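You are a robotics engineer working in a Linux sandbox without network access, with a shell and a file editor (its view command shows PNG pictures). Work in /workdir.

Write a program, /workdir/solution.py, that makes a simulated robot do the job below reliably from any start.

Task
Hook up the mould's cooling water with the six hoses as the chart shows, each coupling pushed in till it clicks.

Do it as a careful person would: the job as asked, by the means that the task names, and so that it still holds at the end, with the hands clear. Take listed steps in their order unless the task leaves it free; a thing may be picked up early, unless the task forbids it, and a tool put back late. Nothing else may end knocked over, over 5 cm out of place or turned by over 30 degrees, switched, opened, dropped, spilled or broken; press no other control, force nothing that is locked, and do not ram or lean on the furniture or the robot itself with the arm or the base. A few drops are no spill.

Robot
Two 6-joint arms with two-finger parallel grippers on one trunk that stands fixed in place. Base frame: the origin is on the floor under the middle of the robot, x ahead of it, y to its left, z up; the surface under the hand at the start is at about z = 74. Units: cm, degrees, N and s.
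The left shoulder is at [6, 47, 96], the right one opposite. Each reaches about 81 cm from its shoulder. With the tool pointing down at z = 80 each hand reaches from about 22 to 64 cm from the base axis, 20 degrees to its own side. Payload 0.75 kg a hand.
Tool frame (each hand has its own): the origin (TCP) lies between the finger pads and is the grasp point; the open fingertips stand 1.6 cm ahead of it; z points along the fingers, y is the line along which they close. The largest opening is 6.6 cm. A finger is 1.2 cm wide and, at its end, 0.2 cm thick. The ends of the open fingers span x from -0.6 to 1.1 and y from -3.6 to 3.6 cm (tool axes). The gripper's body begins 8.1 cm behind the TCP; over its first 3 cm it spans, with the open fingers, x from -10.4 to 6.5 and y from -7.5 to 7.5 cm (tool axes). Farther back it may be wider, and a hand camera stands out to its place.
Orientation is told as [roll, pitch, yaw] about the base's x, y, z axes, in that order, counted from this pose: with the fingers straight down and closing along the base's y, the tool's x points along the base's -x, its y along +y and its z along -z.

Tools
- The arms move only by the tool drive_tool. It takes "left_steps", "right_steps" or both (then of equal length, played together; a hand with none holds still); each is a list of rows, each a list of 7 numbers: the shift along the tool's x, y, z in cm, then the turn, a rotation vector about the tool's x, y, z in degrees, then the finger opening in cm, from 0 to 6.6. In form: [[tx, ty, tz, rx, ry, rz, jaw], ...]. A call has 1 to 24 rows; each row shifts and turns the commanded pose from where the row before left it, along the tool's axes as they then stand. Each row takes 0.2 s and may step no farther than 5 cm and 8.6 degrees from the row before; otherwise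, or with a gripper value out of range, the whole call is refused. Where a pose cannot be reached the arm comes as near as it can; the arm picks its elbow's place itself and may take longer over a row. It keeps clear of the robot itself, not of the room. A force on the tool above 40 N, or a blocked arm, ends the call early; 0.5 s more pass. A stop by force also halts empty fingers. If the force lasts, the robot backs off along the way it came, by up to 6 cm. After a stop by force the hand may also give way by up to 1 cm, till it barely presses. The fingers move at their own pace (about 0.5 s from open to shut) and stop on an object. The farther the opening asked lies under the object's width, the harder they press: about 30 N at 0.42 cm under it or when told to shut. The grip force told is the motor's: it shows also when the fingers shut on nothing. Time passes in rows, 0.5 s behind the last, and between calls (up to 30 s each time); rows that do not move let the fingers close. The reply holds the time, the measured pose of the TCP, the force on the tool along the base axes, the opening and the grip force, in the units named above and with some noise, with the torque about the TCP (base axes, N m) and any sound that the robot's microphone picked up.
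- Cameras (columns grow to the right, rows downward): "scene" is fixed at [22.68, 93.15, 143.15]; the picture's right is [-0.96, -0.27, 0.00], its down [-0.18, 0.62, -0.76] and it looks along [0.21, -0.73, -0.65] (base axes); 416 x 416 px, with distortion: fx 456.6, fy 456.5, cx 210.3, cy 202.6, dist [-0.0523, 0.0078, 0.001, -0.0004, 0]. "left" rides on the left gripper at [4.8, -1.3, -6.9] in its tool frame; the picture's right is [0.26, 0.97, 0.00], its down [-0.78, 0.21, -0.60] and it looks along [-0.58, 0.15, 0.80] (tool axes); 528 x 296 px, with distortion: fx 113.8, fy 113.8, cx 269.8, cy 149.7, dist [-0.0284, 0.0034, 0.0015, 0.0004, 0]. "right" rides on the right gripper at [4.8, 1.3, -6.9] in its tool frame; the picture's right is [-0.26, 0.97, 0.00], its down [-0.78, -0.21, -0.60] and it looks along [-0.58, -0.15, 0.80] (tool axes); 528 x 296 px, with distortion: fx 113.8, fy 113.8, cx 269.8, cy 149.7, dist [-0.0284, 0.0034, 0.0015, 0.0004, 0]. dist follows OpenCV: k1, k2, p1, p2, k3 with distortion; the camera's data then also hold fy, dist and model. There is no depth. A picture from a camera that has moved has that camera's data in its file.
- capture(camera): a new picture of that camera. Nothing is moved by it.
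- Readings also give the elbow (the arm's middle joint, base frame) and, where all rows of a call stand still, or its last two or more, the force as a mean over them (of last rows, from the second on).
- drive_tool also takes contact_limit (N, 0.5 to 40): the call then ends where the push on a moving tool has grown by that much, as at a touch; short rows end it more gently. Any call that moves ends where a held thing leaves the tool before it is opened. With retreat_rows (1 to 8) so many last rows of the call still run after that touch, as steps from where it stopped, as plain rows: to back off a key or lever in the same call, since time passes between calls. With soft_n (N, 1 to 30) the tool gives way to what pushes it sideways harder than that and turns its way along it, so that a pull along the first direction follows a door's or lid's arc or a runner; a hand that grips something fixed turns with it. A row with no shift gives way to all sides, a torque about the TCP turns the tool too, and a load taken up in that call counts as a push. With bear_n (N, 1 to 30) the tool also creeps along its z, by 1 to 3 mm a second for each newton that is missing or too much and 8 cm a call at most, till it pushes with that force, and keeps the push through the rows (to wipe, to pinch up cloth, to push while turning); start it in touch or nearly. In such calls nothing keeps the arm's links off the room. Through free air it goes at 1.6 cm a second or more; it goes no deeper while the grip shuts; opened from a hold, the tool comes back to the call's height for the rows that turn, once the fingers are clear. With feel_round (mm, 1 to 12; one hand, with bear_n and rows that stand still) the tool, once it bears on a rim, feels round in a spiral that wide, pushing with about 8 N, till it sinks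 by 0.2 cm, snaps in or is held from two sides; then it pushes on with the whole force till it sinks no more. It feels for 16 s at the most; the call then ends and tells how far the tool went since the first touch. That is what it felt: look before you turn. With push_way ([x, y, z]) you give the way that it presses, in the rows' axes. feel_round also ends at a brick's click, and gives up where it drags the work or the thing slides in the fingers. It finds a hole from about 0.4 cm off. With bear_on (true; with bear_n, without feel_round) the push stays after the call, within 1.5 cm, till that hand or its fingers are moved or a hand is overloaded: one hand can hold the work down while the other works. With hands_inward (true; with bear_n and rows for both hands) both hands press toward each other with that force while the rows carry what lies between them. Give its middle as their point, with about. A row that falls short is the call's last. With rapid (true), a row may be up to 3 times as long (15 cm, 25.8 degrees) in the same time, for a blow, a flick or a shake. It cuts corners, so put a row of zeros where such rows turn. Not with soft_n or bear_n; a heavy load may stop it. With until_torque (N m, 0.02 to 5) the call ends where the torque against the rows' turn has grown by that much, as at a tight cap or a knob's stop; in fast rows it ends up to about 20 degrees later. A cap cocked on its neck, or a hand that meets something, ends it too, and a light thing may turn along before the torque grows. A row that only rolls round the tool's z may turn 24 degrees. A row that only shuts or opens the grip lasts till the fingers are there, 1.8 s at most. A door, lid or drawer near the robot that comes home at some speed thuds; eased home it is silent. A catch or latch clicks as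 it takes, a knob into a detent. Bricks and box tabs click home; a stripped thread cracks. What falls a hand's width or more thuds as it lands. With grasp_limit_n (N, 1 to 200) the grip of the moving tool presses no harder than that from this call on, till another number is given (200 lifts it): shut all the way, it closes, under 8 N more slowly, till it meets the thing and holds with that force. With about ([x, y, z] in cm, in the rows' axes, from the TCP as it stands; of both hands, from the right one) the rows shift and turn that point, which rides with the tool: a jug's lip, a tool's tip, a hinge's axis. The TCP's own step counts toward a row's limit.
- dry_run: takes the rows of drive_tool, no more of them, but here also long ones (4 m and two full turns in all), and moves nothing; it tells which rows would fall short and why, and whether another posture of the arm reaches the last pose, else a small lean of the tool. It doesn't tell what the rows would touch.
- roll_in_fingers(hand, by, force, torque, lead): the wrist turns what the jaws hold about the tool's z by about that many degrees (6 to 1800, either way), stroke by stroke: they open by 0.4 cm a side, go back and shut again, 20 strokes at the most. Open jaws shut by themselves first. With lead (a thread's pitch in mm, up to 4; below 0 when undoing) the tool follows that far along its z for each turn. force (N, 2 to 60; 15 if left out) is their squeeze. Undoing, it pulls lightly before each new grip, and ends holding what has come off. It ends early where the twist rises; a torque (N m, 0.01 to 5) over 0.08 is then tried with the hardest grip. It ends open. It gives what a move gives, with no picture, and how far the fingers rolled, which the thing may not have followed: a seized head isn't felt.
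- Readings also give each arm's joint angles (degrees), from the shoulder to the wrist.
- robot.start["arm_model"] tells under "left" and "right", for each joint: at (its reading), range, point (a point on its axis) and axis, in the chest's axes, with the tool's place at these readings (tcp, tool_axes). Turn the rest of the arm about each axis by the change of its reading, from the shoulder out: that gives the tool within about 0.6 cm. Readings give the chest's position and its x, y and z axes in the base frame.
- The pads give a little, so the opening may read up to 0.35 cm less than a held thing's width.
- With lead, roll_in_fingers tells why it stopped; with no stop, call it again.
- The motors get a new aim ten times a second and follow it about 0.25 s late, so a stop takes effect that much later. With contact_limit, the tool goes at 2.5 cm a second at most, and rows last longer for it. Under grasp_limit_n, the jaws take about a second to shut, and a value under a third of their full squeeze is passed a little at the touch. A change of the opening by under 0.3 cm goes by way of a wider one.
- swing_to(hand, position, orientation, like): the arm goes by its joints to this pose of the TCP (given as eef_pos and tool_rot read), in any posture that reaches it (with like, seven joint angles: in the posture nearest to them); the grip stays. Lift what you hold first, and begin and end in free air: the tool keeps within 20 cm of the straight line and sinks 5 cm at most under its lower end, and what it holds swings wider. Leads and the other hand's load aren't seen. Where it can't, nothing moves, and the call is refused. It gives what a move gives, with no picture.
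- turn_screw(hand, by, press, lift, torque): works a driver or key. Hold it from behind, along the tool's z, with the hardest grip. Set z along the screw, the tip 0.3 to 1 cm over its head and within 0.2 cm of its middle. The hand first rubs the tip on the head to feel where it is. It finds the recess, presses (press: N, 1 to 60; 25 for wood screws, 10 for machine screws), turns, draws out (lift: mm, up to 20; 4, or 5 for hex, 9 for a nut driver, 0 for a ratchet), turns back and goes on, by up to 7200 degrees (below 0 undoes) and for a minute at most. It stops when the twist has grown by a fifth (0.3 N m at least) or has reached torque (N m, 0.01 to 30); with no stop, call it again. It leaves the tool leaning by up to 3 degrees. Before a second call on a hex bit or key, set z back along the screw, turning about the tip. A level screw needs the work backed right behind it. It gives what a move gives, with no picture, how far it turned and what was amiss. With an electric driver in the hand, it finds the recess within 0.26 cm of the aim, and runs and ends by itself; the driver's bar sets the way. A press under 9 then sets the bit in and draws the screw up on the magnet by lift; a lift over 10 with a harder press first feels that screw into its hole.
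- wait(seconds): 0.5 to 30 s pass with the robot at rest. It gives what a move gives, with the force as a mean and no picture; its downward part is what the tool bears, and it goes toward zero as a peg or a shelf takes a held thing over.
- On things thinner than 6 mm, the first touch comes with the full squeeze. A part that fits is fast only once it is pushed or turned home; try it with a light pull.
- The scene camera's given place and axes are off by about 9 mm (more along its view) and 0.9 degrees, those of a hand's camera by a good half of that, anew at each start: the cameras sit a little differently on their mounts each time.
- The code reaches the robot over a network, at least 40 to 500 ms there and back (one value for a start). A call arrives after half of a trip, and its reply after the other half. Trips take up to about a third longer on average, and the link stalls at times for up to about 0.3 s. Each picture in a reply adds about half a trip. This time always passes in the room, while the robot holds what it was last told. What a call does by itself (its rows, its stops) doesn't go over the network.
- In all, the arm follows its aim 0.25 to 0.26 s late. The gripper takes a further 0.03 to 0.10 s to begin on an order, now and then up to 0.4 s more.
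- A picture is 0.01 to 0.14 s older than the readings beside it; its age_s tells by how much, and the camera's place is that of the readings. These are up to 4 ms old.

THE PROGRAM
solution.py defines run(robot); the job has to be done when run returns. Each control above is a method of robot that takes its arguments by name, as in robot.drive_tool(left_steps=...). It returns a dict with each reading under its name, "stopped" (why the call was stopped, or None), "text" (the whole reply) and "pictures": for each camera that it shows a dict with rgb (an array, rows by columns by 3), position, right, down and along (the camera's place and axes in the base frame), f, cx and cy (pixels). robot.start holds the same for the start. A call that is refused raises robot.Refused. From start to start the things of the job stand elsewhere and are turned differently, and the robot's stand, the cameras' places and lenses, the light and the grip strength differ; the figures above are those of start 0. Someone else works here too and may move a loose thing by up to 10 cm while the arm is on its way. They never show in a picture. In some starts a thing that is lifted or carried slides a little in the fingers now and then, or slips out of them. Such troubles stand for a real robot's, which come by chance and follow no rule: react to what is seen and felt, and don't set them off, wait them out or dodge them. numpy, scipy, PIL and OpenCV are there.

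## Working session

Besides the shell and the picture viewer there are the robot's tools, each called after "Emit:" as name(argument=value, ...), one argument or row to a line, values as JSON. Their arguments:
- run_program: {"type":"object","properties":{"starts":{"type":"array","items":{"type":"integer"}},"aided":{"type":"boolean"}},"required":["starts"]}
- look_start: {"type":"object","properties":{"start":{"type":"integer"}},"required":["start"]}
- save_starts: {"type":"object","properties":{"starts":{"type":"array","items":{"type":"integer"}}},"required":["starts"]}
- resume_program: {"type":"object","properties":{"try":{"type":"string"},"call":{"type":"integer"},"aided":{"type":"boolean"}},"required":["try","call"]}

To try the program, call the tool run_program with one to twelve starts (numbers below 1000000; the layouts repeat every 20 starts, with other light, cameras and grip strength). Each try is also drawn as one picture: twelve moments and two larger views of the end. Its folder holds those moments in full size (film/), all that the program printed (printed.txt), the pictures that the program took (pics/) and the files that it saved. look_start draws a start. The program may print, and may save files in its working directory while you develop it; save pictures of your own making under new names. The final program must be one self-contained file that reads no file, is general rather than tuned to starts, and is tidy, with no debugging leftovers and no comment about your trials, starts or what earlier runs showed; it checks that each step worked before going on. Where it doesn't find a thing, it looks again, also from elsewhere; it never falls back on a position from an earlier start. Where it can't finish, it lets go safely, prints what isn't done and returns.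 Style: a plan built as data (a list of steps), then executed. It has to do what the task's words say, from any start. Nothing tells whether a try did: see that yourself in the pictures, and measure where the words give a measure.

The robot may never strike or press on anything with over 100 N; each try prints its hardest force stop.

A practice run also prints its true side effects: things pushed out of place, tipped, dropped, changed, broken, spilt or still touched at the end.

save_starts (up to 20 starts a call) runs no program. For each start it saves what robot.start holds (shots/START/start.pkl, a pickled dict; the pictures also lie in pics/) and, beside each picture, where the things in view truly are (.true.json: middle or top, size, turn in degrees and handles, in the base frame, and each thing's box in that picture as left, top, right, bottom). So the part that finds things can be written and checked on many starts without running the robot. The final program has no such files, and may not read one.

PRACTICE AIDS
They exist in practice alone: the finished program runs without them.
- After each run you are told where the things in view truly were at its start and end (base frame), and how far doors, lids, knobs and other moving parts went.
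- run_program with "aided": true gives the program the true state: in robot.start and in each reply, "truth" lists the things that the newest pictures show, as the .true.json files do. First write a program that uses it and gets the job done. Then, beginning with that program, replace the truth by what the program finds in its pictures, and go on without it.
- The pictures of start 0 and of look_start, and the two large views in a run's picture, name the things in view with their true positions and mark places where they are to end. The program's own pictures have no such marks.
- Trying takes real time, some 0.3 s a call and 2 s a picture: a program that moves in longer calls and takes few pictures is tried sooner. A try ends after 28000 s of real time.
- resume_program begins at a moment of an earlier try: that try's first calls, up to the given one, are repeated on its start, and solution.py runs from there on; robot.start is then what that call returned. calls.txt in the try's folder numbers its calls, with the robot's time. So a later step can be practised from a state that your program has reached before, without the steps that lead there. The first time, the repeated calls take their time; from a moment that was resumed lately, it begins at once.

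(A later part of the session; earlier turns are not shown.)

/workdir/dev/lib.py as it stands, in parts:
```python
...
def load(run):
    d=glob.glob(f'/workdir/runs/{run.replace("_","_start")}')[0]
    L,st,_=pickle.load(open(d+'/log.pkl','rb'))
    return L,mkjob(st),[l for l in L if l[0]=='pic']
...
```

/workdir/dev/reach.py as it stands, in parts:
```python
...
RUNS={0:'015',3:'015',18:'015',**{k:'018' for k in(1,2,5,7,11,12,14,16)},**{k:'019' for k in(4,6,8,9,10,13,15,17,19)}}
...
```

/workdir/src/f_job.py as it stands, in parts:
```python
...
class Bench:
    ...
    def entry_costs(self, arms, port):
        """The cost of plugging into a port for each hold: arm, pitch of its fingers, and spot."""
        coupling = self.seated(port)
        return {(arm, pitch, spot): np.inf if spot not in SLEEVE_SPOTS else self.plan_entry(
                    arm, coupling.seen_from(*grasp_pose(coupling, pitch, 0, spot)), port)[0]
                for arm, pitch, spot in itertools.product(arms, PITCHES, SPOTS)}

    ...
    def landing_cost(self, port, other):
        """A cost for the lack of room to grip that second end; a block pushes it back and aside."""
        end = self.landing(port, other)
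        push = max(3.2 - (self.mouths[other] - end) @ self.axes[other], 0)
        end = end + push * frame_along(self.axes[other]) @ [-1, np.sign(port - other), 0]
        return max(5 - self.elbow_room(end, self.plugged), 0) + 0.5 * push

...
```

```bash
cd /workdir; cat src/a_base.py src/e_arm.py src/z_dev.py
```

```text
"""Hooks up the mould's cooling water: six hoses, twelve couplings, each pushed in till it clicks.

The hand cameras find the ports and the couplings. Each coupling is gripped by its sleeve,
measured in the fingers right in front of its port, led along the port's axis and pushed home.
Lengths are in cm and forces in N.
"""
import copy
import functools
import itertools
from dataclasses import dataclass

import cv2
import numpy as np
from scipy.optimize import least_squares
from scipy.spatial.transform import Rotation
from scipy.special import ndtr

# The ports from left to right, and the blue, red and black hose of each half, as on the chart.
PORTS = ['cavity outer LOOP', 'cavity inner LOOP', 'IN 1', 'OUT 1',
         'RETURN 1', 'SUPPLY 1', 'SUPPLY 2', 'RETURN 2',
         'OUT 2', 'IN 2', 'core inner LOOP', 'core outer LOOP']
CHART = [[('SUPPLY 1', 'IN 1'), ('RETURN 1', 'OUT 1'), ('cavity inner LOOP', 'cavity outer LOOP')],
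         [('SUPPLY 2', 'IN 2'), ('RETURN 2', 'OUT 2'), ('core inner LOOP', 'core outer LOOP')]]

# Cavity half, manifold and core half: ring colours and the ports' distances from the first one.
BLOCKS = [(('black', 'black', 'blue', 'red'), np.array([0, 8.2, 12.8, 17.0])),
          (('red', 'blue', 'blue', 'red'), np.array([0, 4.2, 8.4, 12.6])),
          (('red', 'blue', 'black', 'black'), np.array([0, 4.2, 8.8, 17.0]))]
BLOCK_RIMS = (2.5, 3.2, 2.5)
PORT_COLOURS = [colour for colours, _ in BLOCKS for colour in colours]
PORT_RADII = np.array([0.44, 0.86, 1.33])
TABLE_Z = 74.0
PORT_Z = TABLE_Z + 4.2
LYING_Z = TABLE_Z + 0.87

# A coupling along its axis, counted from its middle: from, to, radius, what it is made of.
PARTS = [(-3.9, -3.0, 0.46, 'colour'), (-3.0, -1.8, 0.58, 'steel'), (-1.8, 0.8, 0.87, 'colour'),
         (0.8, 1.6, 0.92, 'brass'), (1.6, 3.0, 0.41, 'brass')]
TIP = 3.0
SLEEVE = -0.7
FERRULE = -2.65
DETENT = 1.0
SEATED = 1.4
# Where along a coupling the fingers may take it, and at what cost. Only a grip on the sleeve
# serves for plugging; by a thinner part it can be laid down in a better place.
SLEEVE_SPOTS = {SLEEVE: 0, -1.2: 1.1, 0.1: 1.5}
SPOTS = {**SLEEVE_SPOTS, FERRULE: 1.5, 2.2: 3.0, -4.0: 2.5, -5.5: 3.2, -7.0: 4.0}
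HOSE_LENGTH = {'blue': 39.0, 'red': 30.0, 'black': 26.0}
# Where a hose's second end comes to lie once the first is plugged: before that port, and aside.
LANDING = {'blue': (7.0, 13.0), 'red': (5.0, 8.7), 'black': (4.0, 8.0)}

UP = np.array([0.0, 0.0, 1.0])
FINGERS_DOWN = np.diag([-1.0, 1.0, -1.0])


# ---------------------------------------------------------------- geometry

def norm(v):
    return np.linalg.norm(v, axis=-1)


def unit(v):
    return v / (norm(v)[..., None] + 1e-12)


def turn(rotvec):
    return cv2.Rodrigues(np.array(rotvec, float))[0]


def turn_of(R):
    return Rotation.from_matrix(R).as_rotvec()


def euler(order, degrees):
    return Rotation.from_euler(order, degrees, degrees=True).as_matrix()


def heading(yaw, rise=0.0):
    """Unit vectors for angles in radians."""
    yaw, rise = np.broadcast_arrays(yaw, rise)
    return np.stack([np.cos(yaw) * np.cos(rise), np.sin(yaw) * np.cos(rise), np.sin(rise)], -1)


def frame_along(axis):
    """Axes with x along the given one and y level."""
    side = unit(np.cross(UP, axis))
    return np.stack([axis, side, np.cross(axis, side)], -1)


def grid(*values):
    return np.array(list(itertools.product(*values)), float)


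# ---------------------------------------------------------------- arms

JOINTS = [0, 1, 3, 4, 5, 6]
OPEN = 6.6
# How far each joint gives, in radians for a N cm.
GIVE = np.radians(1 / np.array([3.5, 4.0, 6.5, 1.2, 3.0, 0.4])) / 100
LEAST_MOVE = np.radians([0.04, 0.05, 0.06, 0.12, 0.12, 0.4])
USUAL_LAGS = np.radians([(-0.15, 0.2), (-1.4, 0.7), (-0.4, 0.5), (-0.2, 0.2), (-0.3, 0.25),
                         (-0.15, 0.2)])


class Arm:
    """One arm. Its joints stop short of their aim, by friction and weight; this lag is learnt
    for each joint and direction and added to the aim."""

    def __init__(self, robot, side):
        self.robot, self.side = robot, side
        model = robot.start['arm_model'][side]
        chest = np.array(robot.start['chest position'])
        self.home_q = np.radians(model['at'])[JOINTS]
        self.limits = np.radians(model['range'])[JOINTS]
        self.pivots = np.array(model['point'])[JOINTS] + chest
        self.axes = unit(np.array(model['axis'])[JOINTS])
        self.home_p = np.array(model['tcp']) + chest
        self.home_R = Rotation.from_matrix(np.array(model['tool_axes']).T).as_matrix()
        self.shoulder = self.pivots[1]
        self.sign = np.sign(self.shoulder[1])
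        self.lags = USUAL_LAGS.copy()
        self.lag_doubt = np.tile([[0.2, 0.1], [0.1, 0.2]], (6, 1, 1))
        self.offset, self.mount_error = np.zeros(6), np.zeros(3)
        self.jaw, self.clicked, self.popped = OPEN, False, False
        self._read(robot.start)
        self.aim = self.q

    def _read(self, reply):
        self.read_p = np.array(reply[self.side + '_eef_pos'])
        self.read_R = euler('xyz', reply[self.side + '_tool_rot']) @ FINGERS_DOWN
        self.q = self._solve(self.read_p, self.read_R,
                             np.radians(reply[self.side + '_joint angles'])[JOINTS])
        self.force = np.array(reply[self.side + '_wrist_force'])
        self.width = reply[self.side + '_grip_width']
        self._listen(reply)

    def _listen(self, reply):
        self.clicked |= any(word in str(reply.get('heard')) for word in ('snap', 'click'))
        self.popped |= 'pop' in str(reply.get('heard'))

    def _forward(self, q):
        """The tool's pose at these joint angles, and its Jacobian."""
        R, t, axes, pivots = np.eye(3), np.zeros(3), [], []
        for axis, pivot, angle in zip(self.axes, self.pivots, q - self.home_q):
            axes.append(R @ axis)
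            pivots.append(R @ pivot + t)
            R = R @ turn(axis * angle)
            t = pivots[-1] - R @ pivot
        p = R @ self.home_p + t
        return p, R @ self.home_R, np.c_[np.cross(axes, p - np.array(pivots)), axes].T

    def _solve(self, p, R, q):
        weight = np.array([1, 1, 1, 20, 20, 20])
        for _ in range(40):
            now_p, now_R, jacobian = self._forward(q)
            error = np.r_[p - now_p, turn_of(R @ now_R.T)] * weight
            if norm(error) < 1e-3:
                break
            jacobian = jacobian * weight[:, None]
            step = np.linalg.solve(jacobian.T @ jacobian + 0.05 * np.eye(6), jacobian.T @ error)
            q = q + step * min(1, 0.3 / (abs(step[:5]).max() + 1e-9))
            q = np.r_[np.clip(q[:5], *self.limits[:5].T), (q[5] + np.pi) % (2 * np.pi) - np.pi]
        return q

    def joints_for(self, p, R, near=None):
        """What the joints read when the tool truly has this pose."""
        return self._solve(p, R, (self.q if near is None else near) + self.offset) - self.offset

    def pose(self, q=None):
        """Where the tool truly is, now or at these readings of the joints."""
        return self._forward((self.q if q is None else q) + self.offset)[:2]

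    def stretch(self, p, R):
        """The distance from the shoulder to the wrist at this pose; the arm is 60 cm long."""
        return norm(p - 20 * R[:, 2] - self.shoulder)

    def within_reach(self, p, R, most=57):
        """The place, drawn toward the arm's own side as far as its length demands."""
        while self.stretch(p, R) > most:
            p = p + 0.5 * unit((self.shoulder - p) * [0.5, 1, 0])
        return p

    def strain(self, p, R):
        """A cost for the joints being near the ends of their ranges at this pose."""
        q = self.joints_for(p, R, self.home_q)
        room = np.degrees(np.minimum(q - self.limits[:, 0], self.limits[:, 1] - q))
        return 0.4 * np.maximum([10, 14, 32, 10, 10, 14] - room, 0).sum()

    def peep(self, R):
        """The step aside that lets the camera see between the fingers what was right ahead."""
        return -0.8 * (1.3 * self.sign + self.mount_error[1]) * R[:, 1]

    def drive(self, aims, rest=0):
        """Lead the motors' aim through these joint angles. False if the call was stopped."""
        rows = []
        p, R, _ = self._forward(self.aim)
        for aim in aims:
            next_p, next_R, _ = self._forward(aim)
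            shift, spin = next_p - p, turn_of(R.T @ next_R)
            count = int(max(norm(shift) / 4.9, np.degrees(norm(spin)) / 8.5)) + 1
            for _ in range(count):
                rows.append(np.r_[shift @ R / count, np.degrees(spin) / count, self.jaw].tolist())
                R = R @ turn(spin / count)
            p, self.aim = next_p, aim
        rows += [[0, 0, 0, 0, 0, 0, self.jaw]] * rest
        for first in range(0, len(rows), 24):
            reply = self.robot.drive_tool(**{self.side + '_steps': rows[first:first + 24]})
            before = self.q  #DEV
            self._read(reply)
            log_move(self, before, aims, reply)  #DEV
            if reply['stopped'] or 'commanded pose is now' in reply['text']:
                self.aim = self.q
                return False
        return True

    def _line(self, q, p, R, stride):
        """The joint angles on a straight way to a pose, the hand turning as its wrist allows."""
        start_p, start_R = self.pose(q)
        end = self.joints_for(p, R, q)
        middle_R = self.pose((q + end) / 2)[1] if abs(end - q)[5] > 2 else start_R
        first, second = turn_of(start_R.T @ middle_R), turn_of(middle_R.T @ R)
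        angle = norm(first) + norm(second)
        count = int(max(norm(p - start_p) / stride, np.degrees(angle) / 7)) + 1
        for share in np.arange(1, count + 1) / count:
            past = share * angle - norm(first)
            q = self.joints_for(start_p + share * (p - start_p),
                                middle_R @ turn(past * unit(first if past < 0 else second)), q)
            yield q

    def move(self, *poses, touch=False):
        """Go through these poses in straight lines and ease into the last one; slowly, and without
        learning from it, where the hand may touch something."""
        path = [self.q]
        for p, R in poses:
            path += self._line(path[-1], p, R, 0.6 if touch else 3.6)
        aims, way, lag = [], np.zeros(6), self.aim - self.q
        for before, q in zip(path, path[1:]):
            way = np.where(abs(q - before) > LEAST_MOVE, np.sign(q - before), way)
            lag = np.where(way == 0, lag, np.where(way > 0, self.lags[:, 1], self.lags[:, 0]))
            if not aims and norm(lag - self.aim + self.q) > 0.02:
                aims.append(before + 0.8 * lag + 0.2 * (self.aim - self.q))
            aims.append(q + lag)
        stride = norm(self.pose(path[-1])[0] - self.pose(path[-2])[0])
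        to_go = np.array([0.6, 0.3, 0.1, 0]) / max(stride, 1) ** 0.6
        aims[-1:] = aims[-1] - np.outer(to_go, path[-1] - path[-2])
        done = self.drive(aims)
        LOG.append(('way', way, lag, done and not touch))  #DEV
        if done and not touch:
            self._learn(way, min(norm(path[-1] - path[0]), 0.5))
        return done

    def check_aim(self):
        """In free air the aim lies near the joints; if it does not, the robot has reset it."""
        if abs(self.aim - self.q - USUAL_LAGS.mean(1)).max() > np.radians(2.6):
            note('RESYNC', np.degrees(self.aim - self.q))  #DEV
            self.lags, self.aim = USUAL_LAGS.copy(), self.q + USUAL_LAGS.mean(1)

    def _learn(self, way, travel):
        """Update the lags (a Kalman filter); a joint's two lags drift together with its load."""
        self.lag_doubt += (0.6 * travel) ** 2 * (1 + 0.2 * np.eye(2)) + 0.003
        for joint in np.flatnonzero(way):
            side, doubt = int(way[joint] > 0), self.lag_doubt[joint]
            gain = doubt[side] / (doubt[side, side] + 0.015)
            miss = self.aim[joint] - self.q[joint] - self.lags[joint, side]
            self.lags[joint] += gain * np.clip(miss, -0.015, 0.015)
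            doubt -= np.outer(gain, doubt[side])

    def press(self, p, R, force):
        """Aim as far beyond the pose as it takes the soft joints to push there with this force."""
        q = self.joints_for(p, R)
        way = np.clip((q - self.q) / (3 * LEAST_MOVE), -1, 1)
        lag = self.lags.mean(1) + way * (self.lags[:, 1] - self.lags[:, 0]) / 2
        return self.drive([q + lag + GIVE * (force @ self._forward(q)[2][:3])])

    def grip(self, jaw):
        """Stop pressing on anything, then move the fingers."""
        self.jaw = jaw
        return self.drive([self.q + self.lags.mean(1)], rest=2)

    def look(self):
        reply = self.robot.capture(camera=self.side)
        self._listen(reply)
        picture = reply['pictures'][self.side]
        log_picture(self, picture)  #DEV
        return self.correct(View(picture, self.read_p, self.read_R, self.q, self.width))

    def correct(self, view):
        """Give a view its true place and mark what the fingers hide."""
        p, R = self.pose(view.joints)
        view.place(p - R @ self.mount_error, R)
        view.free[:] = 1
        for sign in (-1, 1):
            view.hide(p + finger_corners(view.width, sign) @ R.T)
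        return view




import os, pickle, sys, time
np.set_printoptions(precision=2, suppress=True, linewidth=250)
LOG, LAST, STEPS = [], {'t': 0, 'calls': 0, 'T0': time.time()}, 99
Coupling.__repr__ = lambda c: '%s(%.2f %.2f %.2f y%.0f r%.0f f%.2f)' % (c.colour[2], *c.centre, np.degrees(np.arctan2(c.axis[1], c.axis[0])), np.degrees(np.arcsin(c.axis[2])), c.found)
def _near(p):
    T = [t for t in LAST.get('truth') or [] if t['name'] == 'hose coupling']
    if not T: return None
    t = min(T, key=lambda t: norm(np.array(t['centre']) - p))
    return Coupling('true', np.array(t['centre']), heading(np.radians(t['yaw'] + 90), np.radians(t.get('tilt', 90) - 90)))
def note(*a, true=None, tip=None, job=None):
    s = ' '.join(f'{x:.2f}' if isinstance(x, float) else str(x).replace('\n', '') for x in a).replace('np.float64', '')
    if true is not None and _near(true.centre): s += f' TRUE {_near(true.centre)}'
    if tip is not None and _near(tip.pose()[0]):
        c = _near(tip.pose()[0]); s += f' w{tip.width} TIP {c.centre + 3 * c.axis} ' + ' '.join(str(c).split()[3:5])
    LOG.append(('note', s))
    if job: LOG.append(('state', LAST['t'], _state(job))); save_log(job)
    if 'quiet' in LAST: print(s)
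    else:
        with open('notes.txt', 'a') as f: print(f"{LAST['t']:.0f} c{LAST['calls']} p{sum(l[0] == 'pic' for l in LOG) - 1} {s}", file=f)
def _state(job):
    b = job.bench
    return dict(mouths=b.mouths, axes=b.axes, plugged=set(b.plugged), loose=[(c.colour, c.centre, c.axis, c.found) for c in b.loose],
                arms=[{k: copy.deepcopy(v) for k, v in vars(a).items() if k != 'robot'} for a in job.arms], calls=LAST['calls']) if b else None
def _bench(st):
    b = Bench(np.c_[st['mouths'][::4, :2], np.arctan2(st['axes'][::4, 1], st['axes'][::4, 0])])
    b.plugged, b.begun, b.loose = set(st['plugged']), set(st['plugged']), [Coupling(*c) for c in st['loose']]
    return b
def log_move(arm, before, aims, reply):
    LAST.update(t=reply['t'], truth=reply.get('truth'), calls=LAST['calls'] + 1)
    LOG.append(('move', arm.side, np.array(aims), before, arm.q, reply, sys._getframe(2).f_code.co_name))
    ex = [l for l in reply['text'].split('\n') if l and not l.startswith(('t:', 'left', 'right', 'chest', 'stops so', 'heard: snap'))]
    if ex or reply['stopped']: note('EXTRA', reply['stopped'], ex)
def log_picture(arm, picture):
    LAST['calls'] += 1
    LOG.append(('pic', arm.side, picture, (arm.read_p, arm.read_R, arm.q, arm.width), (arm.offset, arm.mount_error), LAST.get('truth'), sys._getframe(2).f_code.co_name))
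def save_log(job):
    with open('log.pkl', 'wb') as f: pickle.dump((LOG, _state(job), time.time() - LAST['T0']), f)
def resumed(job):
    t = job.arms[0].robot.start['t']
    if t < 1: return False
    L = pickle.load(open('/workdir/runs/' + open('/workdir/resume.txt').read().strip() + '/log.pkl', 'rb'))[0]
    st = min((l for l in L if l[0] == 'state'), key=lambda l: abs(l[1] - t))[2]
    job.bench = _bench(st)
    for a, d in zip(job.arms, st['arms']): vars(a).update(d)
    LAST['calls'] = st['calls']
    return True
```

```bash
cd /workdir; cat src/d_coupling.py; cat dev/sum.py | head -70
```

```text
# ---------------------------------------------------------------- couplings and hoses

@dataclass(eq=False)
class Coupling:
    """mate is the coupling at the other end of its hose. If that hose lies in a flat U, side tells
    where the mate lies: 1 to the left, -1 to the right. port is the one it sits in."""
    colour: str
    centre: np.ndarray
    axis: np.ndarray
    found: float = 1.0
    mate: object = None
    side: int = 0
    port: object = None

    def ends(self):
        return [self, self.mate] if self.mate else [self]

    def at(self, along):
        """Points on its axis."""
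        return self.centre + np.multiply.outer(along, self.axis)

    def seen_from(self, p, R):
        """The same coupling in the axes of a tool with this pose."""
        return Coupling(self.colour, (self.centre - p) @ R, self.axis @ R, self.found)


# Spots on and beside a coupling (along it, aside, toward the eye) and how much each counts.
BRASS_SPOTS = np.array([(1.2, 0, 0.9, 0.1), (1.2, 0.5, 0.7, 0.08), (1.2, -0.5, 0.7, 0.08),
                        (2.5, 0, 0.35, 0.1), (2.7, 1.1, 0, -0.05), (2.7, -1.1, 0, -0.05),
                        (4.2, 0, 0, -0.05), (0.1, 0, 0.85, -0.1)])
COLOUR_SPOTS = np.array(
    [(s, y, z, 0.055) for s in (-1.4, -0.5, 0.3) for y, z in ((-0.5, 0.7), (0, 0.85), (0.5, 0.7))]
    + [(-3.6, 0, 0.45, 0.08), (-4.3, 0, 0.45, 0.065), (-2.3, 0, 0.58, -0.13),
       (-2.6, 0, 0.58, -0.13)]
    + [(s, y * sign, 0, -0.035) for s, y in ((-0.3, 1.3), (-1.3, 1.3), (-3, 1), (-4, 0.95))
       for sign in (-1, 1)])


def likeness(view, colour, centres, axes):
    """How much the picture looks like a coupling at each of these poses, up to 1."""
    side = unit(np.cross(view.p - centres, axes))
    frames = np.stack([axes, side, np.cross(axes, side)], 1)
    score = 0
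    for name, spots in (('brass', BRASS_SPOTS), (colour, COLOUR_SPOTS)):
        image = view.share[name] * view.free
        score = score + view.sample(image, centres[:, None] + spots[:, :3] @ frames) @ spots[:, 3]
    return score


def part_hit(eye, points):
    """The part of a coupling that the ray from the eye through each point meets first, or -1."""
    start, end, radius = np.array([part[:3] for part in PARTS]).T
    start[0] -= 3
    ray = points - eye + 1e-9
    a, b = (ray[:, 1:] ** 2).sum(1)[:, None], (ray[:, 1:] @ eye[1:])[:, None]
    root = np.sqrt(np.maximum(b * b - a * (eye[1:] @ eye[1:] - radius ** 2), 0))
    ends = np.stack([(start - eye[0]) / ray[:, :1], (end - eye[0]) / ray[:, :1]])
    enter = np.maximum((-b - root) / a, ends.min(0))
    hit = enter < np.minimum((-b + root) / a, ends.max(0))
    return np.where(hit.any(1), np.where(hit, enter, np.inf).argmin(1), -1)


def coupling_outline(colour, eye):
    """The borders of a coupling's coloured and brass parts as they show from the eye."""
    toward = np.arctan2(eye[2], eye[1])
    rows = []
    for start, end, radius, _ in PARTS:
        rim = np.arccos(min(radius / norm(eye[1:]), 1))
        rows += [(s, radius, toward + a, 1) for s in np.arange(start + 0.15, end - 0.1, 0.25)
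                 for a in (-rim, rim)]
        rows += [(s, radius, toward + a, 0) for s in (start, end)
                 for a in np.linspace(0, 2 * np.pi, int(radius * 40), endpoint=False)]
    s, radius, angle, straight = np.array(rows).T
    points = np.c_[s, radius * np.cos(angle), radius * np.sin(angle)]
    tangents = np.c_[straight, (straight - 1) * np.sin(angle), (1 - straight) * np.cos(angle)]
    normals = unit(np.cross(tangents, points - eye))
    tints = np.array([TINT.get(colour if part[3] == 'colour' else part[3], (0, 0, 0))
                      for part in PARTS] + [(0, 0, 0)])
    change = [tints[part_hit(eye, points - gap * normals)]
              - tints[part_hit(eye, points + gap * normals)] for gap in (0.004, 0.15)]
    keep = change[0].any(1) & (change[0] == change[1]).all(1)
    return points[keep], normals[keep], change[0][keep]


def fit_coupling(views, coupling, spread=(1, 1, 1, 0.1, 15, 15), R=None):
    R = frame_along(coupling.axis) if R is None else R
    p, R, found = fit_outline(views, lambda eye: coupling_outline(coupling.colour, eye),
                              coupling.centre, R, spread)
    return Coupling(coupling.colour, p, R[:, 0], found)


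def fit_loose(view, coupling):
    """Fit a loose coupling to a view; it cannot lie lower than on the bench."""
    new = fit_coupling([view], coupling)
    if new.centre[2] < LYING_Z - 0.6:
        new.centre, ahead = view.on_level(new.at([0, 1]) - view.p, LYING_Z - 0.1)
        new.axis = unit(ahead - new.centre)
    return new


def find_couplings(view, colours, around, within):
    """The couplings of these colours near a place, found from their brass collars."""
    rows, columns = np.nonzero(view.share['brass'] * view.free > 0.3)
    seeds = view.on_level(view.ray(np.c_[columns, rows]), LYING_Z + 0.8)
    seeds = np.unique(np.round(seeds[norm(seeds[:, :2] - around[:2]) < within] / 0.4), axis=0) * 0.4
    if not len(seeds):
        return []
    rays = unit(seeds[::len(seeds) // 450 + 1] - view.p)

    def poses(rays, height, yaw, rise):
        axes = heading(yaw, rise)
        facing = unit(np.cross(axes, np.cross(axes, rays)))
        return view.on_level(rays, LYING_Z + 0.8 + height) - 1.2 * axes - 0.9 * facing, axes

    coarse = grid(range(len(rays)), (0, 4.5), np.radians(np.arange(0, 360, 12)))
    seed = coarse[:, 0].astype(int)
    centres, axes = poses(rays[seed], coarse[:, 1], coarse[:, 2], 0)
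    fine = grid((0, 1.5, 3.3, 5.5, 8), np.radians(np.arange(-18, 19, 6)),
                np.radians((-35, -15, 0, 15, 35, 55)))
    guesses = []
    for colour in colours:
        score = likeness(view, colour, centres, axes)
        while score.max() > 0.38:
            best = score.argmax()
            ray = rays[seed[best]]
            score[norm(rays[seed] - ray) * norm(centres[best] - view.p) < 1.2] = 0
            tries = poses(ray, fine[:, 0], coarse[best, 2] + fine[:, 1], fine[:, 2])
            fit = likeness(view, colour, *tries) - 0.008 * fine[:, 0] - 0.08 * abs(fine[:, 2])
            guesses.append((fit.max(), colour, tries[0][fit.argmax()], tries[1][fit.argmax()]))
    couplings = []
    for score, colour, centre, axis in sorted(guesses, key=lambda guess: -guess[0]):
        new = fit_loose(view, Coupling(colour, centre, axis))
        score = max(score, likeness(view, colour, new.centre[None], new.axis[None])[0])
        new.like = score  #DEV
        if new.found + score > 0.95 and not any(in_line(view, new, old) for old in couplings):
            couplings.append(new)
    return couplings


def in_line(view, one, other, within=1.1):
    """Whether the collars of two couplings show at the same place in the view."""
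    first, second = (c.centre + 1.2 * c.axis - view.p for c in (one, other))
    return norm(np.cross(first, unit(second))) < within


def follow_hose(view, start, ends):
    """Follow the hose from a coupling. For each of the ends: how badly the picture agrees with
    a hose that leads there, and by how much that hose turns to the left on its way."""
    def tail(coupling):
        near, far = view.on_level(coupling.centre - np.outer([3.6, 4.6], coupling.axis) - view.p,
                                  LYING_Z)
        return near, np.arctan2(*(far - near)[1::-1])

    image = np.where(view.free > 0, np.minimum(1.3 * view.share[start.colour], 1), 0.7)
    image = image.astype(np.float32)
    stride, length = 0.8, HOSE_LENGTH[start.colour] - 1.2
    bends = np.array([-0.45, -0.3, -0.2, -0.11, -0.04, 0, 0.04, 0.11, 0.2, 0.3, 0.45])
    place, first_yaw = tail(start)
    places, yaws, costs = place[None], np.array([first_yaw]), np.zeros(1)
    goals = [tail(end) for end in ends]
    best = [(np.inf, 0.0)] * len(ends)
    for gone in np.arange(stride, 1.3 * length, stride):
        yaws = (yaws[:, None] + bends).ravel()
        places = np.repeat(places, len(bends), axis=0) + stride * heading(yaws)
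        costs = (costs[:, None] + 4 * bends ** 2).ravel() + 1 - view.sample(image, places)
        for i, (goal, yaw) in enumerate(goals):
            total = (costs + 3 * norm(places - goal) ** 2 + 8 * (1 + np.cos(yaws - yaw))
                     + ((gone / length - 1) / 0.12) ** 2)
            best[i] = min(best[i], (total.min(), yaws[total.argmin()] - first_yaw))
        order = costs.argsort()
        cells = np.round(np.c_[places[:, :2] / 0.25, yaws / 0.08]) @ [1e6, 1e3, 1]
        keep = order[np.sort(np.unique(cells[order], return_index=True)[1])[:700]]
        places, yaws, costs = places[keep], yaws[keep], costs[keep]
    return best


def pair_up(doubt, ends, limit):
    """The pairing of the ends with the least doubt in all: that doubt, and each end's mate."""
    if not ends:
        return 0, {}
    total, mates = pair_up(doubt, ends[1:], limit)
    best = total + limit / 2, mates
    for other in ends[1:]:
        if doubt[ends[0], other] < limit:
            total, mates = pair_up(doubt, tuple(end for end in ends[1:] if end != other), limit)
            if total + doubt[ends[0], other] < best[0]:
                best = total + doubt[ends[0], other], {**mates, ends[0]: other, other: ends[0]}
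    return best


def find_mates(view, ends, limit):
    """Tell couplings of one colour which of them share a hose, and how that lies."""
    links = np.array([follow_hose(view, end, ends) for end in ends])
    doubt = np.minimum(links[..., 0], links[..., 0].T)
    note('doubt', ends, doubt, links[..., 1])  #DEV
    for one, other in pair_up(doubt, tuple(range(len(ends))), limit)[1].items():
        end, mate = ends[one], ends[other]
        curl = cheapest([links[other, one], links[one, other] * [1, -1]])[1]
        _, left, up = (mate.centre - end.centre) @ frame_along(unit(end.axis + mate.axis))
        flat = 2.2 < abs(curl) < 3.6 and left * np.sign(curl) > max(4.8, 2 * abs(up))
        end.mate, end.side = mate, int(np.sign(curl)) if flat else 0


def find_held(view, tool_p, tool_R, colour):
    """The coupling between the fingers, in the tool's axes."""
    tries = grid(np.arange(-3.3, 1.7, 0.15), np.arange(0.3, 1.9, 0.15),
                 np.radians(np.arange(-40, 55, 5)))
    axes = np.c_[-np.cos(tries[:, 2]), 0 * tries[:, 2], np.sin(tries[:, 2])]
    centres = np.outer(tries[:, 1], UP) + [0.3, 0, 0] - tries[:, :1] * axes
    centres, axes = tool_p + centres @ tool_R.T, axes @ tool_R.T
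    view = copy.copy(view)
    view.free = np.ones_like(view.free)
    score = likeness(view, colour, centres, axes)
    fits = []
    for _ in range(4):
        best = score.argmax()
        R = np.c_[axes[best], tool_R[:, 1], np.cross(axes[best], tool_R[:, 1])]
        fits.append(fit_coupling([view], Coupling(colour, centres[best], axes[best]),
                                 (0.6, 0.1, 0.6, 0.1, 15, 2), R))
        score[(abs(tries - tries[best]) < (0.35, 0.35, 0.2)).all(1)] = -1
    return max(fits, key=lambda fit: fit.found).seen_from(tool_p, tool_R)


def spot_costs(view, coupling):
    """What speaks against each spot for the fingers: hoses that lie beside it or cross over it."""
    def covered(colours, *spread):
        points = grid(SPOTS, (-1, 1), *spread)
        local = np.c_[points[:, 0] + points[:, 2], points[:, 1] * points[:, 3], points[:, 4]]
        things = np.max([view.share[colour] for colour in colours], axis=0) * view.free
        seen = view.sample(things, coupling.centre + local @ frame_along(coupling.axis).T)
        return (seen > 0.6).reshape(len(SPOTS), 2, -1).mean(2)

    beside = covered(HOSE_LENGTH, (-0.5, 0, 0.5), (1.35, 1.7), (0.3, 0.8))
    over = covered({'blue', 'red'} - {coupling.colour}, np.arange(-0.8, 1.7, 0.4), (0.2, 0.8), [0.8])
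    costs = 16 * beside.min(1) + 3 * beside.sum(1) + 6 * over.sum(1)
    return {spot: SPOTS[spot] + cost for spot, cost in zip(SPOTS, costs)}


import sys,re
for run in sys.argv[1:]:
    d='/workdir/runs/'+run.replace('_','_start');print('##',run)
    cur='';looks=0
    for l in open(d+'/notes.txt'):
        t,c,p,rest=l.rstrip().split(' ',3);w=rest.split()
        nums=lambda s:[float(x) for x in re.findall(r'-?\d+\.?\d*',s)]
        if w[0]=='choices': looks+=1
        elif w[0]=='===':
            if cur:print(cur)
            cur=f'{t} {c} {p} L{looks} >{w[2]}';looks=0
        elif w[0]=='grasp':
            cur+=f' {w[2][0]}' if w[2] in('left','right') else f' k{float(w[1]):.1f} p{w[2]}'+(f' r{w[3]}' if w[3]!='0' else '')+(f' s{w[5]}' if w[5]!='-0.70' else '')
        elif w[0] in('hover','near') and w[1]=='None': cur+=f' NO-{w[0]}({p})'
        elif w[0]=='down':
            n=nums(rest)
            if max(map(abs,n[:3]))>.3: cur+=f' down{n[:3]}'
        elif w[0]=='width': cur+=f' w{w[1]}' if abs(float(w[1])-1.66)>.06 else ''
        elif w[0]=='held': n=nums(rest);cur+=f' h{n[4]:.0f}'+(f'?{n[5]:.2f}' if n[5]<.65 else '')
        elif w[0]=='port': n=nums(rest);cur+=f',?{n[3]:.2f}' if n[3]<.7 else ''
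        elif w[0]=='entry' and float(w[1])>2: cur+=f' E{w[1]}'
        elif w[0]=='push':
            n=nums(rest)
            if not cur.endswith('!'): cur=re.sub(r' P\S*$','',cur)+f' P{n[0]:.0f}@{n[1]:.1f}'+('!' if 'True' in rest else '')
        elif w[0]=='regrip': cur+=' RG'+re.search(r' w([\d.]+)',rest).group(1) if ' w' in rest else ' RG'
        elif w[0]=='EXTRA': cur+=f' X{c}<'+re.sub(r'None |the |\W*commanded pose.*','',rest[6:])[:34]+'>'
        elif w[0]=='FAILED': cur+=' FAIL'
        elif w[0]=='trails': cur+=' t'+'/'.join('%.0f'%nums(x)[1] for x in rest.split('array')[1:] if nums(x)[1]>1.8)
        elif w[0]=='plan': pass
        elif w[0].isupper() : cur+=' '+rest[:60]
    print(cur,'L',looks)
```

```bash
cd /workdir/dev; cat plans.py; cat reach.py | head -20; cat geo.py; python3 geo.py
```

```text
from reach import *
for k in sorted(RUNS):
    L,job,P=load(f'{RUNS[k]}_{k}');b=job.bench;b.plugged=set();b.loose=[];t=time.time()
    for a in job.arms: a.popped=False
    import io,contextlib
    with contextlib.redirect_stdout(io.StringIO()): plan=make_plan(b,job.arms)
    s=f'{k:2d} {time.time()-t:.0f}s'
    for _,p,o in plan[1:12:3]:
        s+=f' | L{b.landing_cost(p,o):.1f} d{b.landing_detour(p,o)[:2].round().astype(int)}'
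        for q in(p,o):
            h=b.entry_costs(job.arms,q);best=min(h,key=lambda k:h[k]+SPOTS[k[2]]+((k[1]-14)/20)**2);b.plugged.add(q)
            s+=f' {q}'+(f'({h[best]:.1f} p{best[1]} s{best[2]} sl{b.slants[q]})' if h[best]>.8 else '')
    print(s)
from lib import *
RUNS={0:'015',3:'015',18:'015',**{k:'018' for k in(1,2,5,7,11,12,14,16)},**{k:'019' for k in(4,6,8,9,10,13,15,17,19)}}
if __name__=='__main__':
  for k in sorted(RUNS):
    L,job,P=load(f'{RUNS[k]}_{k}');job.plugged=set()
    s=''
    for port in range(12):
        res=[]
        for arm in job.arms:
            for pitch in (5,10,15,20,25,30,35,40):
                c=Coupling('red',np.array([40,0,LYING_Z]),heading(0.))
                held=c.seen_from(*job.grasp_pose(c,pitch,0,-.7))
                cost,R=job.plan_entry(arm,held,port)
                res.append((cost+((pitch-14)/20)**2,arm.side[0],pitch,arm.stretch(job.seated(port).centre-R@held.centre,R)))
        b=min(res)
        if b[0]>.6: s+=f' [{port}: {job.mouths[port][:2].round(0)} {b[0]:.1f} {b[1]} p{b[2]} s{b[3]:.1f}]'
    print(k,job.mouths[[0,4,8],:2].round(0).tolist(),np.degrees(np.arctan2(job.axes[::4,1],job.axes[::4,0])).round(0),s)
from reach import *
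for k in sorted(RUNS):
    L,job,P=load(f'{RUNS[k]}_{k}');m,a=job.mouths,job.axes;s=f'{k:2d} man x{m[5,0]:.0f} y{m[5:7,1].mean():.0f} yaw{np.degrees(np.arctan2(a[5,1],a[5,0])):.0f}'
    for i,j,sg in((4,3,1),(7,8,-1)):
        d=(m[j]-m[i])@frame_along(a[i]);s+=f' | gap {sg*d[1]:.1f} depth {d[0]:.1f} yaw-out {sg*np.degrees(np.arcsin(np.cross(a[i],a[j])[2])):.0f}'
    print(s)
 0 man x53 y10 yaw-0 | gap 6.8 depth 2.6 yaw-out -8 | gap 8.6 depth 3.2 yaw-out 27
 1 man x53 y1 yaw1 | gap 9.0 depth -2.3 yaw-out -1 | gap 8.6 depth 1.2 yaw-out -15
 2 man x58 y-15 yaw0 | gap 8.1 depth 4.0 yaw-out 19 | gap 8.4 depth 2.5 yaw-out 13
 3 man x53 y0 yaw1 | gap 8.8 depth 0.4 yaw-out 11 | gap 9.1 depth -0.8 yaw-out 1
 4 man x52 y-10 yaw0 | gap 7.0 depth 3.3 yaw-out -3 | gap 5.7 depth -1.7 yaw-out -0
 5 man x49 y-5 yaw0 | gap 9.2 depth 0.5 yaw-out -7 | gap 6.8 depth 2.2 yaw-out -6
 6 man x54 y-0 yaw0 | gap 8.7 depth 1.9 yaw-out 5 | gap 8.6 depth 0.2 yaw-out 15
 7 man x58 y-10 yaw0 | gap 6.9 depth -4.4 yaw-out -5 | gap 6.4 depth -4.0 yaw-out 2
 8 man x58 y-5 yaw0 | gap 8.0 depth -1.4 yaw-out 1 | gap 6.1 depth -2.6 yaw-out 2
 9 man x58 y6 yaw0 | gap 6.0 depth -0.1 yaw-out 6 | gap 8.9 depth -3.8 yaw-out -7
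10 man x58 y-15 yaw0 | gap 8.4 depth -1.5 yaw-out 4 | gap 8.2 depth 0.7 yaw-out 15
11 man x58 y-5 yaw-0 | gap 8.3 depth -5.0 yaw-out -12 | gap 9.2 depth 0.0 yaw-out -12
12 man x57 y-11 yaw-1 | gap 7.8 depth -2.7 yaw-out 1 | gap 9.6 depth -0.1 yaw-out 1
13 man x53 y-0 yaw-0 | gap 8.5 depth 3.5 yaw-out 17 | gap 6.3 depth 3.5 yaw-out 23
14 man x59 y-5 yaw0 | gap 9.0 depth -2.7 yaw-out 5 | gap 8.0 depth -2.8 yaw-out 8
15 man x52 y-0 yaw0 | gap 8.2 depth -0.4 yaw-out 16 | gap 7.3 depth -2.2 yaw-out -6
16 man x58 y-15 yaw-1 | gap 9.4 depth -0.9 yaw-out 9 | gap 9.0 depth 3.3 yaw-out 26
17 man x53 y-5 yaw0 | gap 5.9 depth 1.3 yaw-out 19 | gap 7.2 depth 4.0 yaw-out 3
18 man x57 y5 yaw0 | gap 7.6 depth -4.5 yaw-out -8 | gap 7.7 depth -1.4 yaw-out 5
19 man x53 y-16 yaw-0 | gap 7.0 depth 0.5 yaw-out 11 | gap 6.0 depth 4.6 yaw-out 25
```

```bash
cd /workdir/dev; cat > orders.py <<'E'
from reach import *
import sys
ks=[int(x) for x in sys.argv[1:]]
for k in ks:
    L,job,P=load(f'{RUNS[k]}_{k}');b=job.bench;b.loose=[]
    s=f'{k:2d}'
    for blue,red in(((5,2),(4,3)),((6,9),(7,8))):
        s+=' |'
        for a,c in(red,red[::-1]):
            b.plugged=set(blue)|{5,6}
            h=b.entry_costs(job.arms,a);e1=min(h.values());lc=b.landing_cost(a,c)
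            b.plugged.add(a);h=b.entry_costs(job.arms,c);e2=min(h.values())
            s+=f' {a}>{c}: {e1:.1f} L{lc:.1f} {e2:.1f};'
    print(s,flush=True)
E
(python3 orders.py 0 1 2 3 4 5 6 7 8 9 > /tmp/o1 &  python3 orders.py 10 11 12 13 14 15 16 17 18 19 > /tmp/o2; wait); cat /tmp/o1 /tmp/o2; python3 sum.py 022_45 022_54 022_32 022_21
```

```text
 0 | 4>3: 0.0 L1.5 0.0; 3>4: 0.0 L1.8 0.0; | 7>8: 0.0 L4.6 0.6; 8>7: 0.6 L6.9 0.0;
 1 | 4>3: 0.0 L1.2 0.0; 3>4: 0.0 L0.4 0.0; | 7>8: 0.0 L0.0 0.0; 8>7: 0.0 L0.0 0.0;
 2 | 4>3: 0.0 L4.2 4.5; 3>4: 4.5 L6.1 0.0; | 7>8: 0.0 L2.8 0.0; 8>7: 0.0 L6.3 0.0;
 3 | 4>3: 0.0 L1.7 0.0; 3>4: 0.0 L2.0 0.0; | 7>8: 0.0 L0.4 0.0; 8>7: 0.0 L0.4 0.0;
 4 | 4>3: 0.0 L2.0 0.0; 3>4: 0.0 L3.6 0.0; | 7>8: 0.0 L3.8 0.0; 8>7: 0.0 L3.8 0.0;
 5 | 4>3: 0.0 L0.0 0.0; 3>4: 0.0 L0.0 0.0; | 7>8: 0.0 L1.9 0.0; 8>7: 0.0 L2.1 0.0;
 6 | 4>3: 0.0 L1.4 0.0; 3>4: 0.0 L2.4 0.0; | 7>8: 0.0 L2.2 0.0; 8>7: 0.0 L3.2 0.0;
 7 | 4>3: 0.1 L6.2 0.0; 3>4: 0.0 L2.0 0.1; | 7>8: 0.0 L5.7 0.0; 8>7: 0.0 L3.3 0.0;
 8 | 4>3: 0.4 L1.5 0.0; 3>4: 0.0 L1.5 0.4; | 7>8: 0.0 L4.9 0.0; 8>7: 0.0 L3.6 0.0;
 9 | 4>3: 0.0 L4.0 0.0; 3>4: 0.0 L4.0 0.0; | 7>8: 0.4 L3.6 0.0; 8>7: 0.0 L0.0 0.4;
10 | 4>3: 0.0 L1.4 0.2; 3>4: 0.2 L1.5 0.0; | 7>8: 0.0 L2.7 0.0; 8>7: 0.0 L4.3 0.0;
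11 | 4>3: 0.5 L5.8 0.0; 3>4: 0.0 L0.0 0.5; | 7>8: 0.0 L0.0 0.0; 8>7: 0.0 L0.0 0.0;
12 | 4>3: 0.1 L3.1 0.0; 3>4: 0.0 L1.8 0.1; | 7>8: 0.0 L0.1 0.0; 8>7: 0.0 L0.1 0.0;
13 | 4>3: 0.0 L3.5 0.0; 3>4: 0.0 L5.7 0.0; | 7>8: 0.0 L3.6 3.9; 8>7: 3.9 L6.9 0.0;
14 | 4>3: 0.4 L2.1 0.0; 3>4: 0.0 L0.9 0.4; | 7>8: 0.0 L3.4 0.0; 8>7: 0.0 L2.1 0.0;
15 | 4>3: 0.0 L2.6 0.0; 3>4: 0.0 L3.0 0.0; | 7>8: 0.0 L2.2 0.0; 8>7: 0.0 L1.6 0.0;
16 | 4>3: 0.0 L0.8 0.3; 3>4: 0.3 L0.8 0.0; | 7>8: 0.0 L4.2 0.0; 8>7: 0.0 L6.4 0.0;
17 | 4>3: 0.0 L4.5 0.2; 3>4: 0.2 L4.5 0.0; | 7>8: 0.0 L2.7 0.0; 8>7: 0.0 L6.2 0.0;
18 | 4>3: 0.0 L5.7 0.0; 3>4: 0.0 L1.1 0.0; | 7>8: 0.3 L2.1 0.0; 8>7: 0.0 L2.2 0.3;
19 | 4>3: 0.0 L3.5 0.0; 3>4: 0.0 L3.8 0.0; | 7>8: 0.0 L2.7 9.9; 8>7: 9.9 L5.9 0.0;
## 022_45
78 c29 p12 L1 >P l k0.0 p15
109 c46 p17 L2 >T l k0.0 p15
135 c59 p20 L1 >5 l k0.4 p20 t10 h21 h21,?0.69 P23@1.2!
178 c86 p25 L1 >2 l k0.0 p15 h16 h16 P23@1.3!
223 c116 p31 L2 >4 l k5.6 p15 s-1.20 t5 h15 h14 P23@1.3!
270 c144 p36 L1 >3 l k0.0 p15 h17 h17 P23@1.2!
315 c173 p41 L1 >P r k0.0 p15
346 c188 p45 L2 >T r k0.0 p15
373 c201 p48 L1 >6 r k0.0 p15 t12 h17 h16 P23@1.2!
416 c229 p53 L1 >9 r k0.0 p15 h17 h17 P23@1.1!
460 c259 p59 L2 >7 r k2.7 p10 t4 h8 h8 P23@1.4!
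506 c288 p64 L1 >8 r k0.1 p15 h17 h17 P19@1.2!
544 c313 p69 L2 >10 r k0.0 p15 t8 h15 h14 P23@1.4!
585 c340 p74 L1 >11 r k2.6 p25 h23 h24 P23@1.1!
627 c368 p79 L2 >1 l k0.0 p15 t8 h14?0.61 h14?0.60 P26@1.6!
670 c397 p84 L1 >0 l k6.8 p15 s-2.65 w1.07 FAIL
695 c411 p88 L1 >0 l k3.1 p15 s-1.20 h16?0.56 h15?0.56 P23@1.5! L 0
## 022_54
75 c29 p12 L1 >P r k0.0 p15 down[0.03, 0.34, 0.19]
159 c68 p25 L4 >T l k5.1 p15 r-20 s-4.00 w0.80
191 c82 p28 L1 >T r k0.9 p15
221 c96 p31 L1 >6 r k0.4 p20 t11 h21 h20 P25@1.2!
267 c126 p36 L1 >9 r k1.6 p20 h19 h19 P23@1.1!
310 c155 p42 L2 >8 r k2.5 p15 s0.10 down[0.44, 0.05, 0.91] t3 h13 h13 P26@1.4!
356 c186 p47 L1 >7 r k0.2 p20 down[-0.25, -0.33, -0.28] h20 h20 P23@1.1!
399 c214 p52 L1 >P l k0.0 p15
426 c228 p56 L2 >5 r k1.4 p25 r12 t10 h24 h24 P23@1.3!
480 c258 p61 L1 >2 l k0.6 p20 r-6 h20 h20 P23@1.2!
520 c286 p66 L2 >3 l k0.1 p15 t5 h16 h16 P23@1.3!
563 c314 p71 L1 >4 l k3.1 p35 r-20 h32?0.55 h32?0.60 P26@1.2!
605 c344 p77 L2 >1 l k0.7 p15 r-12 t8 h15 h15 P19@1.2!
645 c370 p82 L1 >0 l k0.0 p15 h15 h15 P23@1.3!
687 c398 p87 L2 >10 r k0.0 p15 t8 h14 h14?0.62 P23@1.2!
726 c424 p92 L1 >11 r k2.6 p20 h17 h17 P23@1.1! L 0
## 022_32
79 c29 p12 L1 >P l k0.0 p15
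108 c43 p16 L2 >T r k1.9 p15 r6 s-2.65 w1.10
142 c58 p19 L1 >5 r k3.5 p20 t11 h20 h20 P19@1.5!
194 c87 p24 L1 >2 l k1.9 p15 r-20 h17 h17 P25@1.5!
240 c116 p30 L2 >3 l k0.4 p20 t5 h21 h22 P23@1.3!
294 c147 p35 L1 >4 r k3.5 p35 h32?0.56 h32?0.62 P23@1.4!
335 c173 p40 L1 >P r k0.0 p15
364 c187 p44 L2 >6 r k0.1 p15 t11 h16 h16 P26@1.6!
410 c216 p49 L1 >9 r k0.3 p15 h17 h17 P23@1.3!
457 c246 p55 L2 >7 r k0.0 p15 t6 h16 h17 P23@1.3!
506 c275 p60 L1 >8 r k0.6 p25 h23 h23 P19@1.2!
546 c301 p65 L2 >10 r k0.0 p15 t8 h15 h16 P23@1.3!
590 c329 p70 L1 >11 r k3.1 p25 h24 h24 P25@1.3!
638 c359 p76 L2 >1 l k0.0 p15 t8 h16 h15 P23@1.7!
685 c388 p81 L1 >0 l k0.0 p15 h17 h17 P25@1.4! L 0
## 022_21
69 c24 p10 L1 >P r k0.8 p15
101 c39 p14 L2 >T r k3.4 p15 down[-0.01, 0.17, 0.41]
130 c52 p17 L1 >T r k3.2 p10 s2.20
159 c65 p20 L1 >6 r k1.1 p20 t9 h18 h18 P19@0.4 h15 h15 P23@0.6 h13 h13 P26@2.6 RG1.1 P26@2.3!
284 c140 p31 L2 >9 r k0.9 p15 h14 h15 P23@1.7!
333 c168 p37 L2 >7 r k0.6 p15 t7 h18 h17 P26@1.9!
388 c200 p43 L2 >8 r k0.8 p20 h18 h18 P26@1.8!
443 c231 p48 L1 >P l k0.0 p15
474 c246 p52 L2 >5 l k0.5 p20 r-6 t11 h20 h20 P23@1.3!
526 c275 p57 L1 >2 l k0.0 p15 h17 h18 P23@1.3!
578 c305 p63 L2 >3 l k0.0 p15 t5 h17 h17 P23@1.3!
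626 c332 p68 L1 >4 l k0.1 p15 h19 h18 P25@1.3!
686 c367 p77 L3 >1 l k0.0 p15 t8 h16?0.64 h15?0.63 P26@1.7!
738 c397 p82 L1 >0 l k0.3 p15 h16 h17?0.64 P23@1.5!
787 c425 p87 L2 >10 r k0.7 p15 t8 h16 h16 P25@2.1 RG1.11 P23@1.6!
854 c466 p93 L1 >11 r k2.4 p25 h28 h27 P23@1.9! L 0
```

```bash
cd /workdir/dev; ls ../runs | tr '\n' ' '; echo; for r in $(ls ../runs | grep -E '^0(18|19|20|21)_start(2|22|42|13|33|53|19|39|59)$' | sed 's/start//'); do python3 sum.py $r | grep -E '##|>(3|8) ' | cut -c1-220; done
```

```text
002_start0 003_start0 003_start27 003_start3 004_start1 004_start10 004_start14 004_start16 004_start18 004_start19 004_start5 004_start7 005_start7 006_start7 007_start7 008_start7 009_start7 010_start7 011_start4 011_start5 011_start6 012_start0 012_start18 012_start4 012_start7 013_start0 013_start18 013_start3 013_start7 014_start0 014_start18 014_start7 015_start0 015_start18 015_start3 015_start7 016_start0 017_start18 018_start1 018_start11 018_start12 018_start14 018_start16 018_start2 018_start5 018_start7 019_start10 019_start13 019_start15 019_start17 019_start19 019_start4 019_start6 019_start8 019_start9 020_start22 020_start34 020_start39 021_start20 021_start24 021_start25 021_start28 021_start29 021_start31 021_start33 021_start35 021_start37 021_start59 022_start21 022_start32 022_start36 022_start42 022_start45 022_start48 022_start49 022_start53 022_start54 022_start79 
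## 018_2
250 c163 p35 L1 >3 r k6.4 p30 r20 s-2.65 w0.00 FAIL
267 c174 p38 L1 >3 r k8.6 p25 r20 s-4.00 down[0.11, 0.02, 0.37] w0.00 FAIL
285 c186 p41 L1 >3 r k6.4 p30 r20 s-2.65 w0.00 FAIL
302 c197 p44 L1 >3 l k9.1 p20 r-30 s-2.65 NO-near(p46) FAIL
404 c265 p59 L3 >8 r k0.0 p15 h17 h18 P23@1.3!
## 019_13
## 019_19
## 020_22
164 c88 p24 L1 >3 l k4.4 p25 r-28 h26 E2.59 h26 P23@1.4!
## 020_39
132 c75 p22 L1 >8 r k1.4 p15 h20 E7.56 h20 Xc89<stopped in row 5 (right hand): for> Xc90<stopped in row 5 (right hand): for> Xc91<stopped in row 4 (right hand): for> Xc92<stopped in row 5 (right hand): for> Xc93<stopped 
179 c103 p29 L1 >8 r k1.4 p15 h18 E7.60 h18 Xc116<stopped in row 5 (right hand): for> Xc117<stopped in row 5 (right hand): for> Xc118<stopped in row 5 (right hand): for> Xc119<stopped in row 4 (right hand): for> Xc120<st
258 c152 p38 L1 >8 r k1.4 p15 h18 E5.28 h18 Xc165<stopped in row 5 (right hand): for> Xc166<stopped in row 5 (right hand): for> Xc167<stopped in row 5 (right hand): for> Xc168<stopped in row 4 (right hand): for> Xc169<st
340 c202 p47 L1 >8 r k4.1 p5 r-6 Xc208<stopped in row 5 (right hand): for> down[-0.45, 0.15, 3.25] w0.00 FAIL
## 021_33
152 c85 p21 L1 >3 l k0.1 p15 h17 h17 P23@1.1!
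369 c220 p46 L1 >8 r k1.4 p15 s-1.20 h19 E2.32 h20 P23@1.2!
## 021_59
126 c67 p20 L1 >8 r k1.8 p25 s0.10 h40,?0.11 E9.61 Xc79<stopped in row 8 (right hand): for> h38?0.49 Xc81<stopped in row 4 (right hand): for> Xc82<stopped in row 6 (right hand): for> h39?0.47 E8.90 Xc84<stopped in row 7 
205 c105 p32 L4 >8 r k3.3 p25 r-6 s0.10 down[-0.11, 0.17, 0.31] h27?0.58,?0.11 E3.15 h27?0.56,?0.17 Xc126<['heard: thud']> FAIL RESYNC [-14.03  -9.08 -39.55  95.32 -11.67  42.68]
616 c309 p84 L1 >3 r k1.3 p30 r12 h31 h31?0.62 P23@1.3!
```

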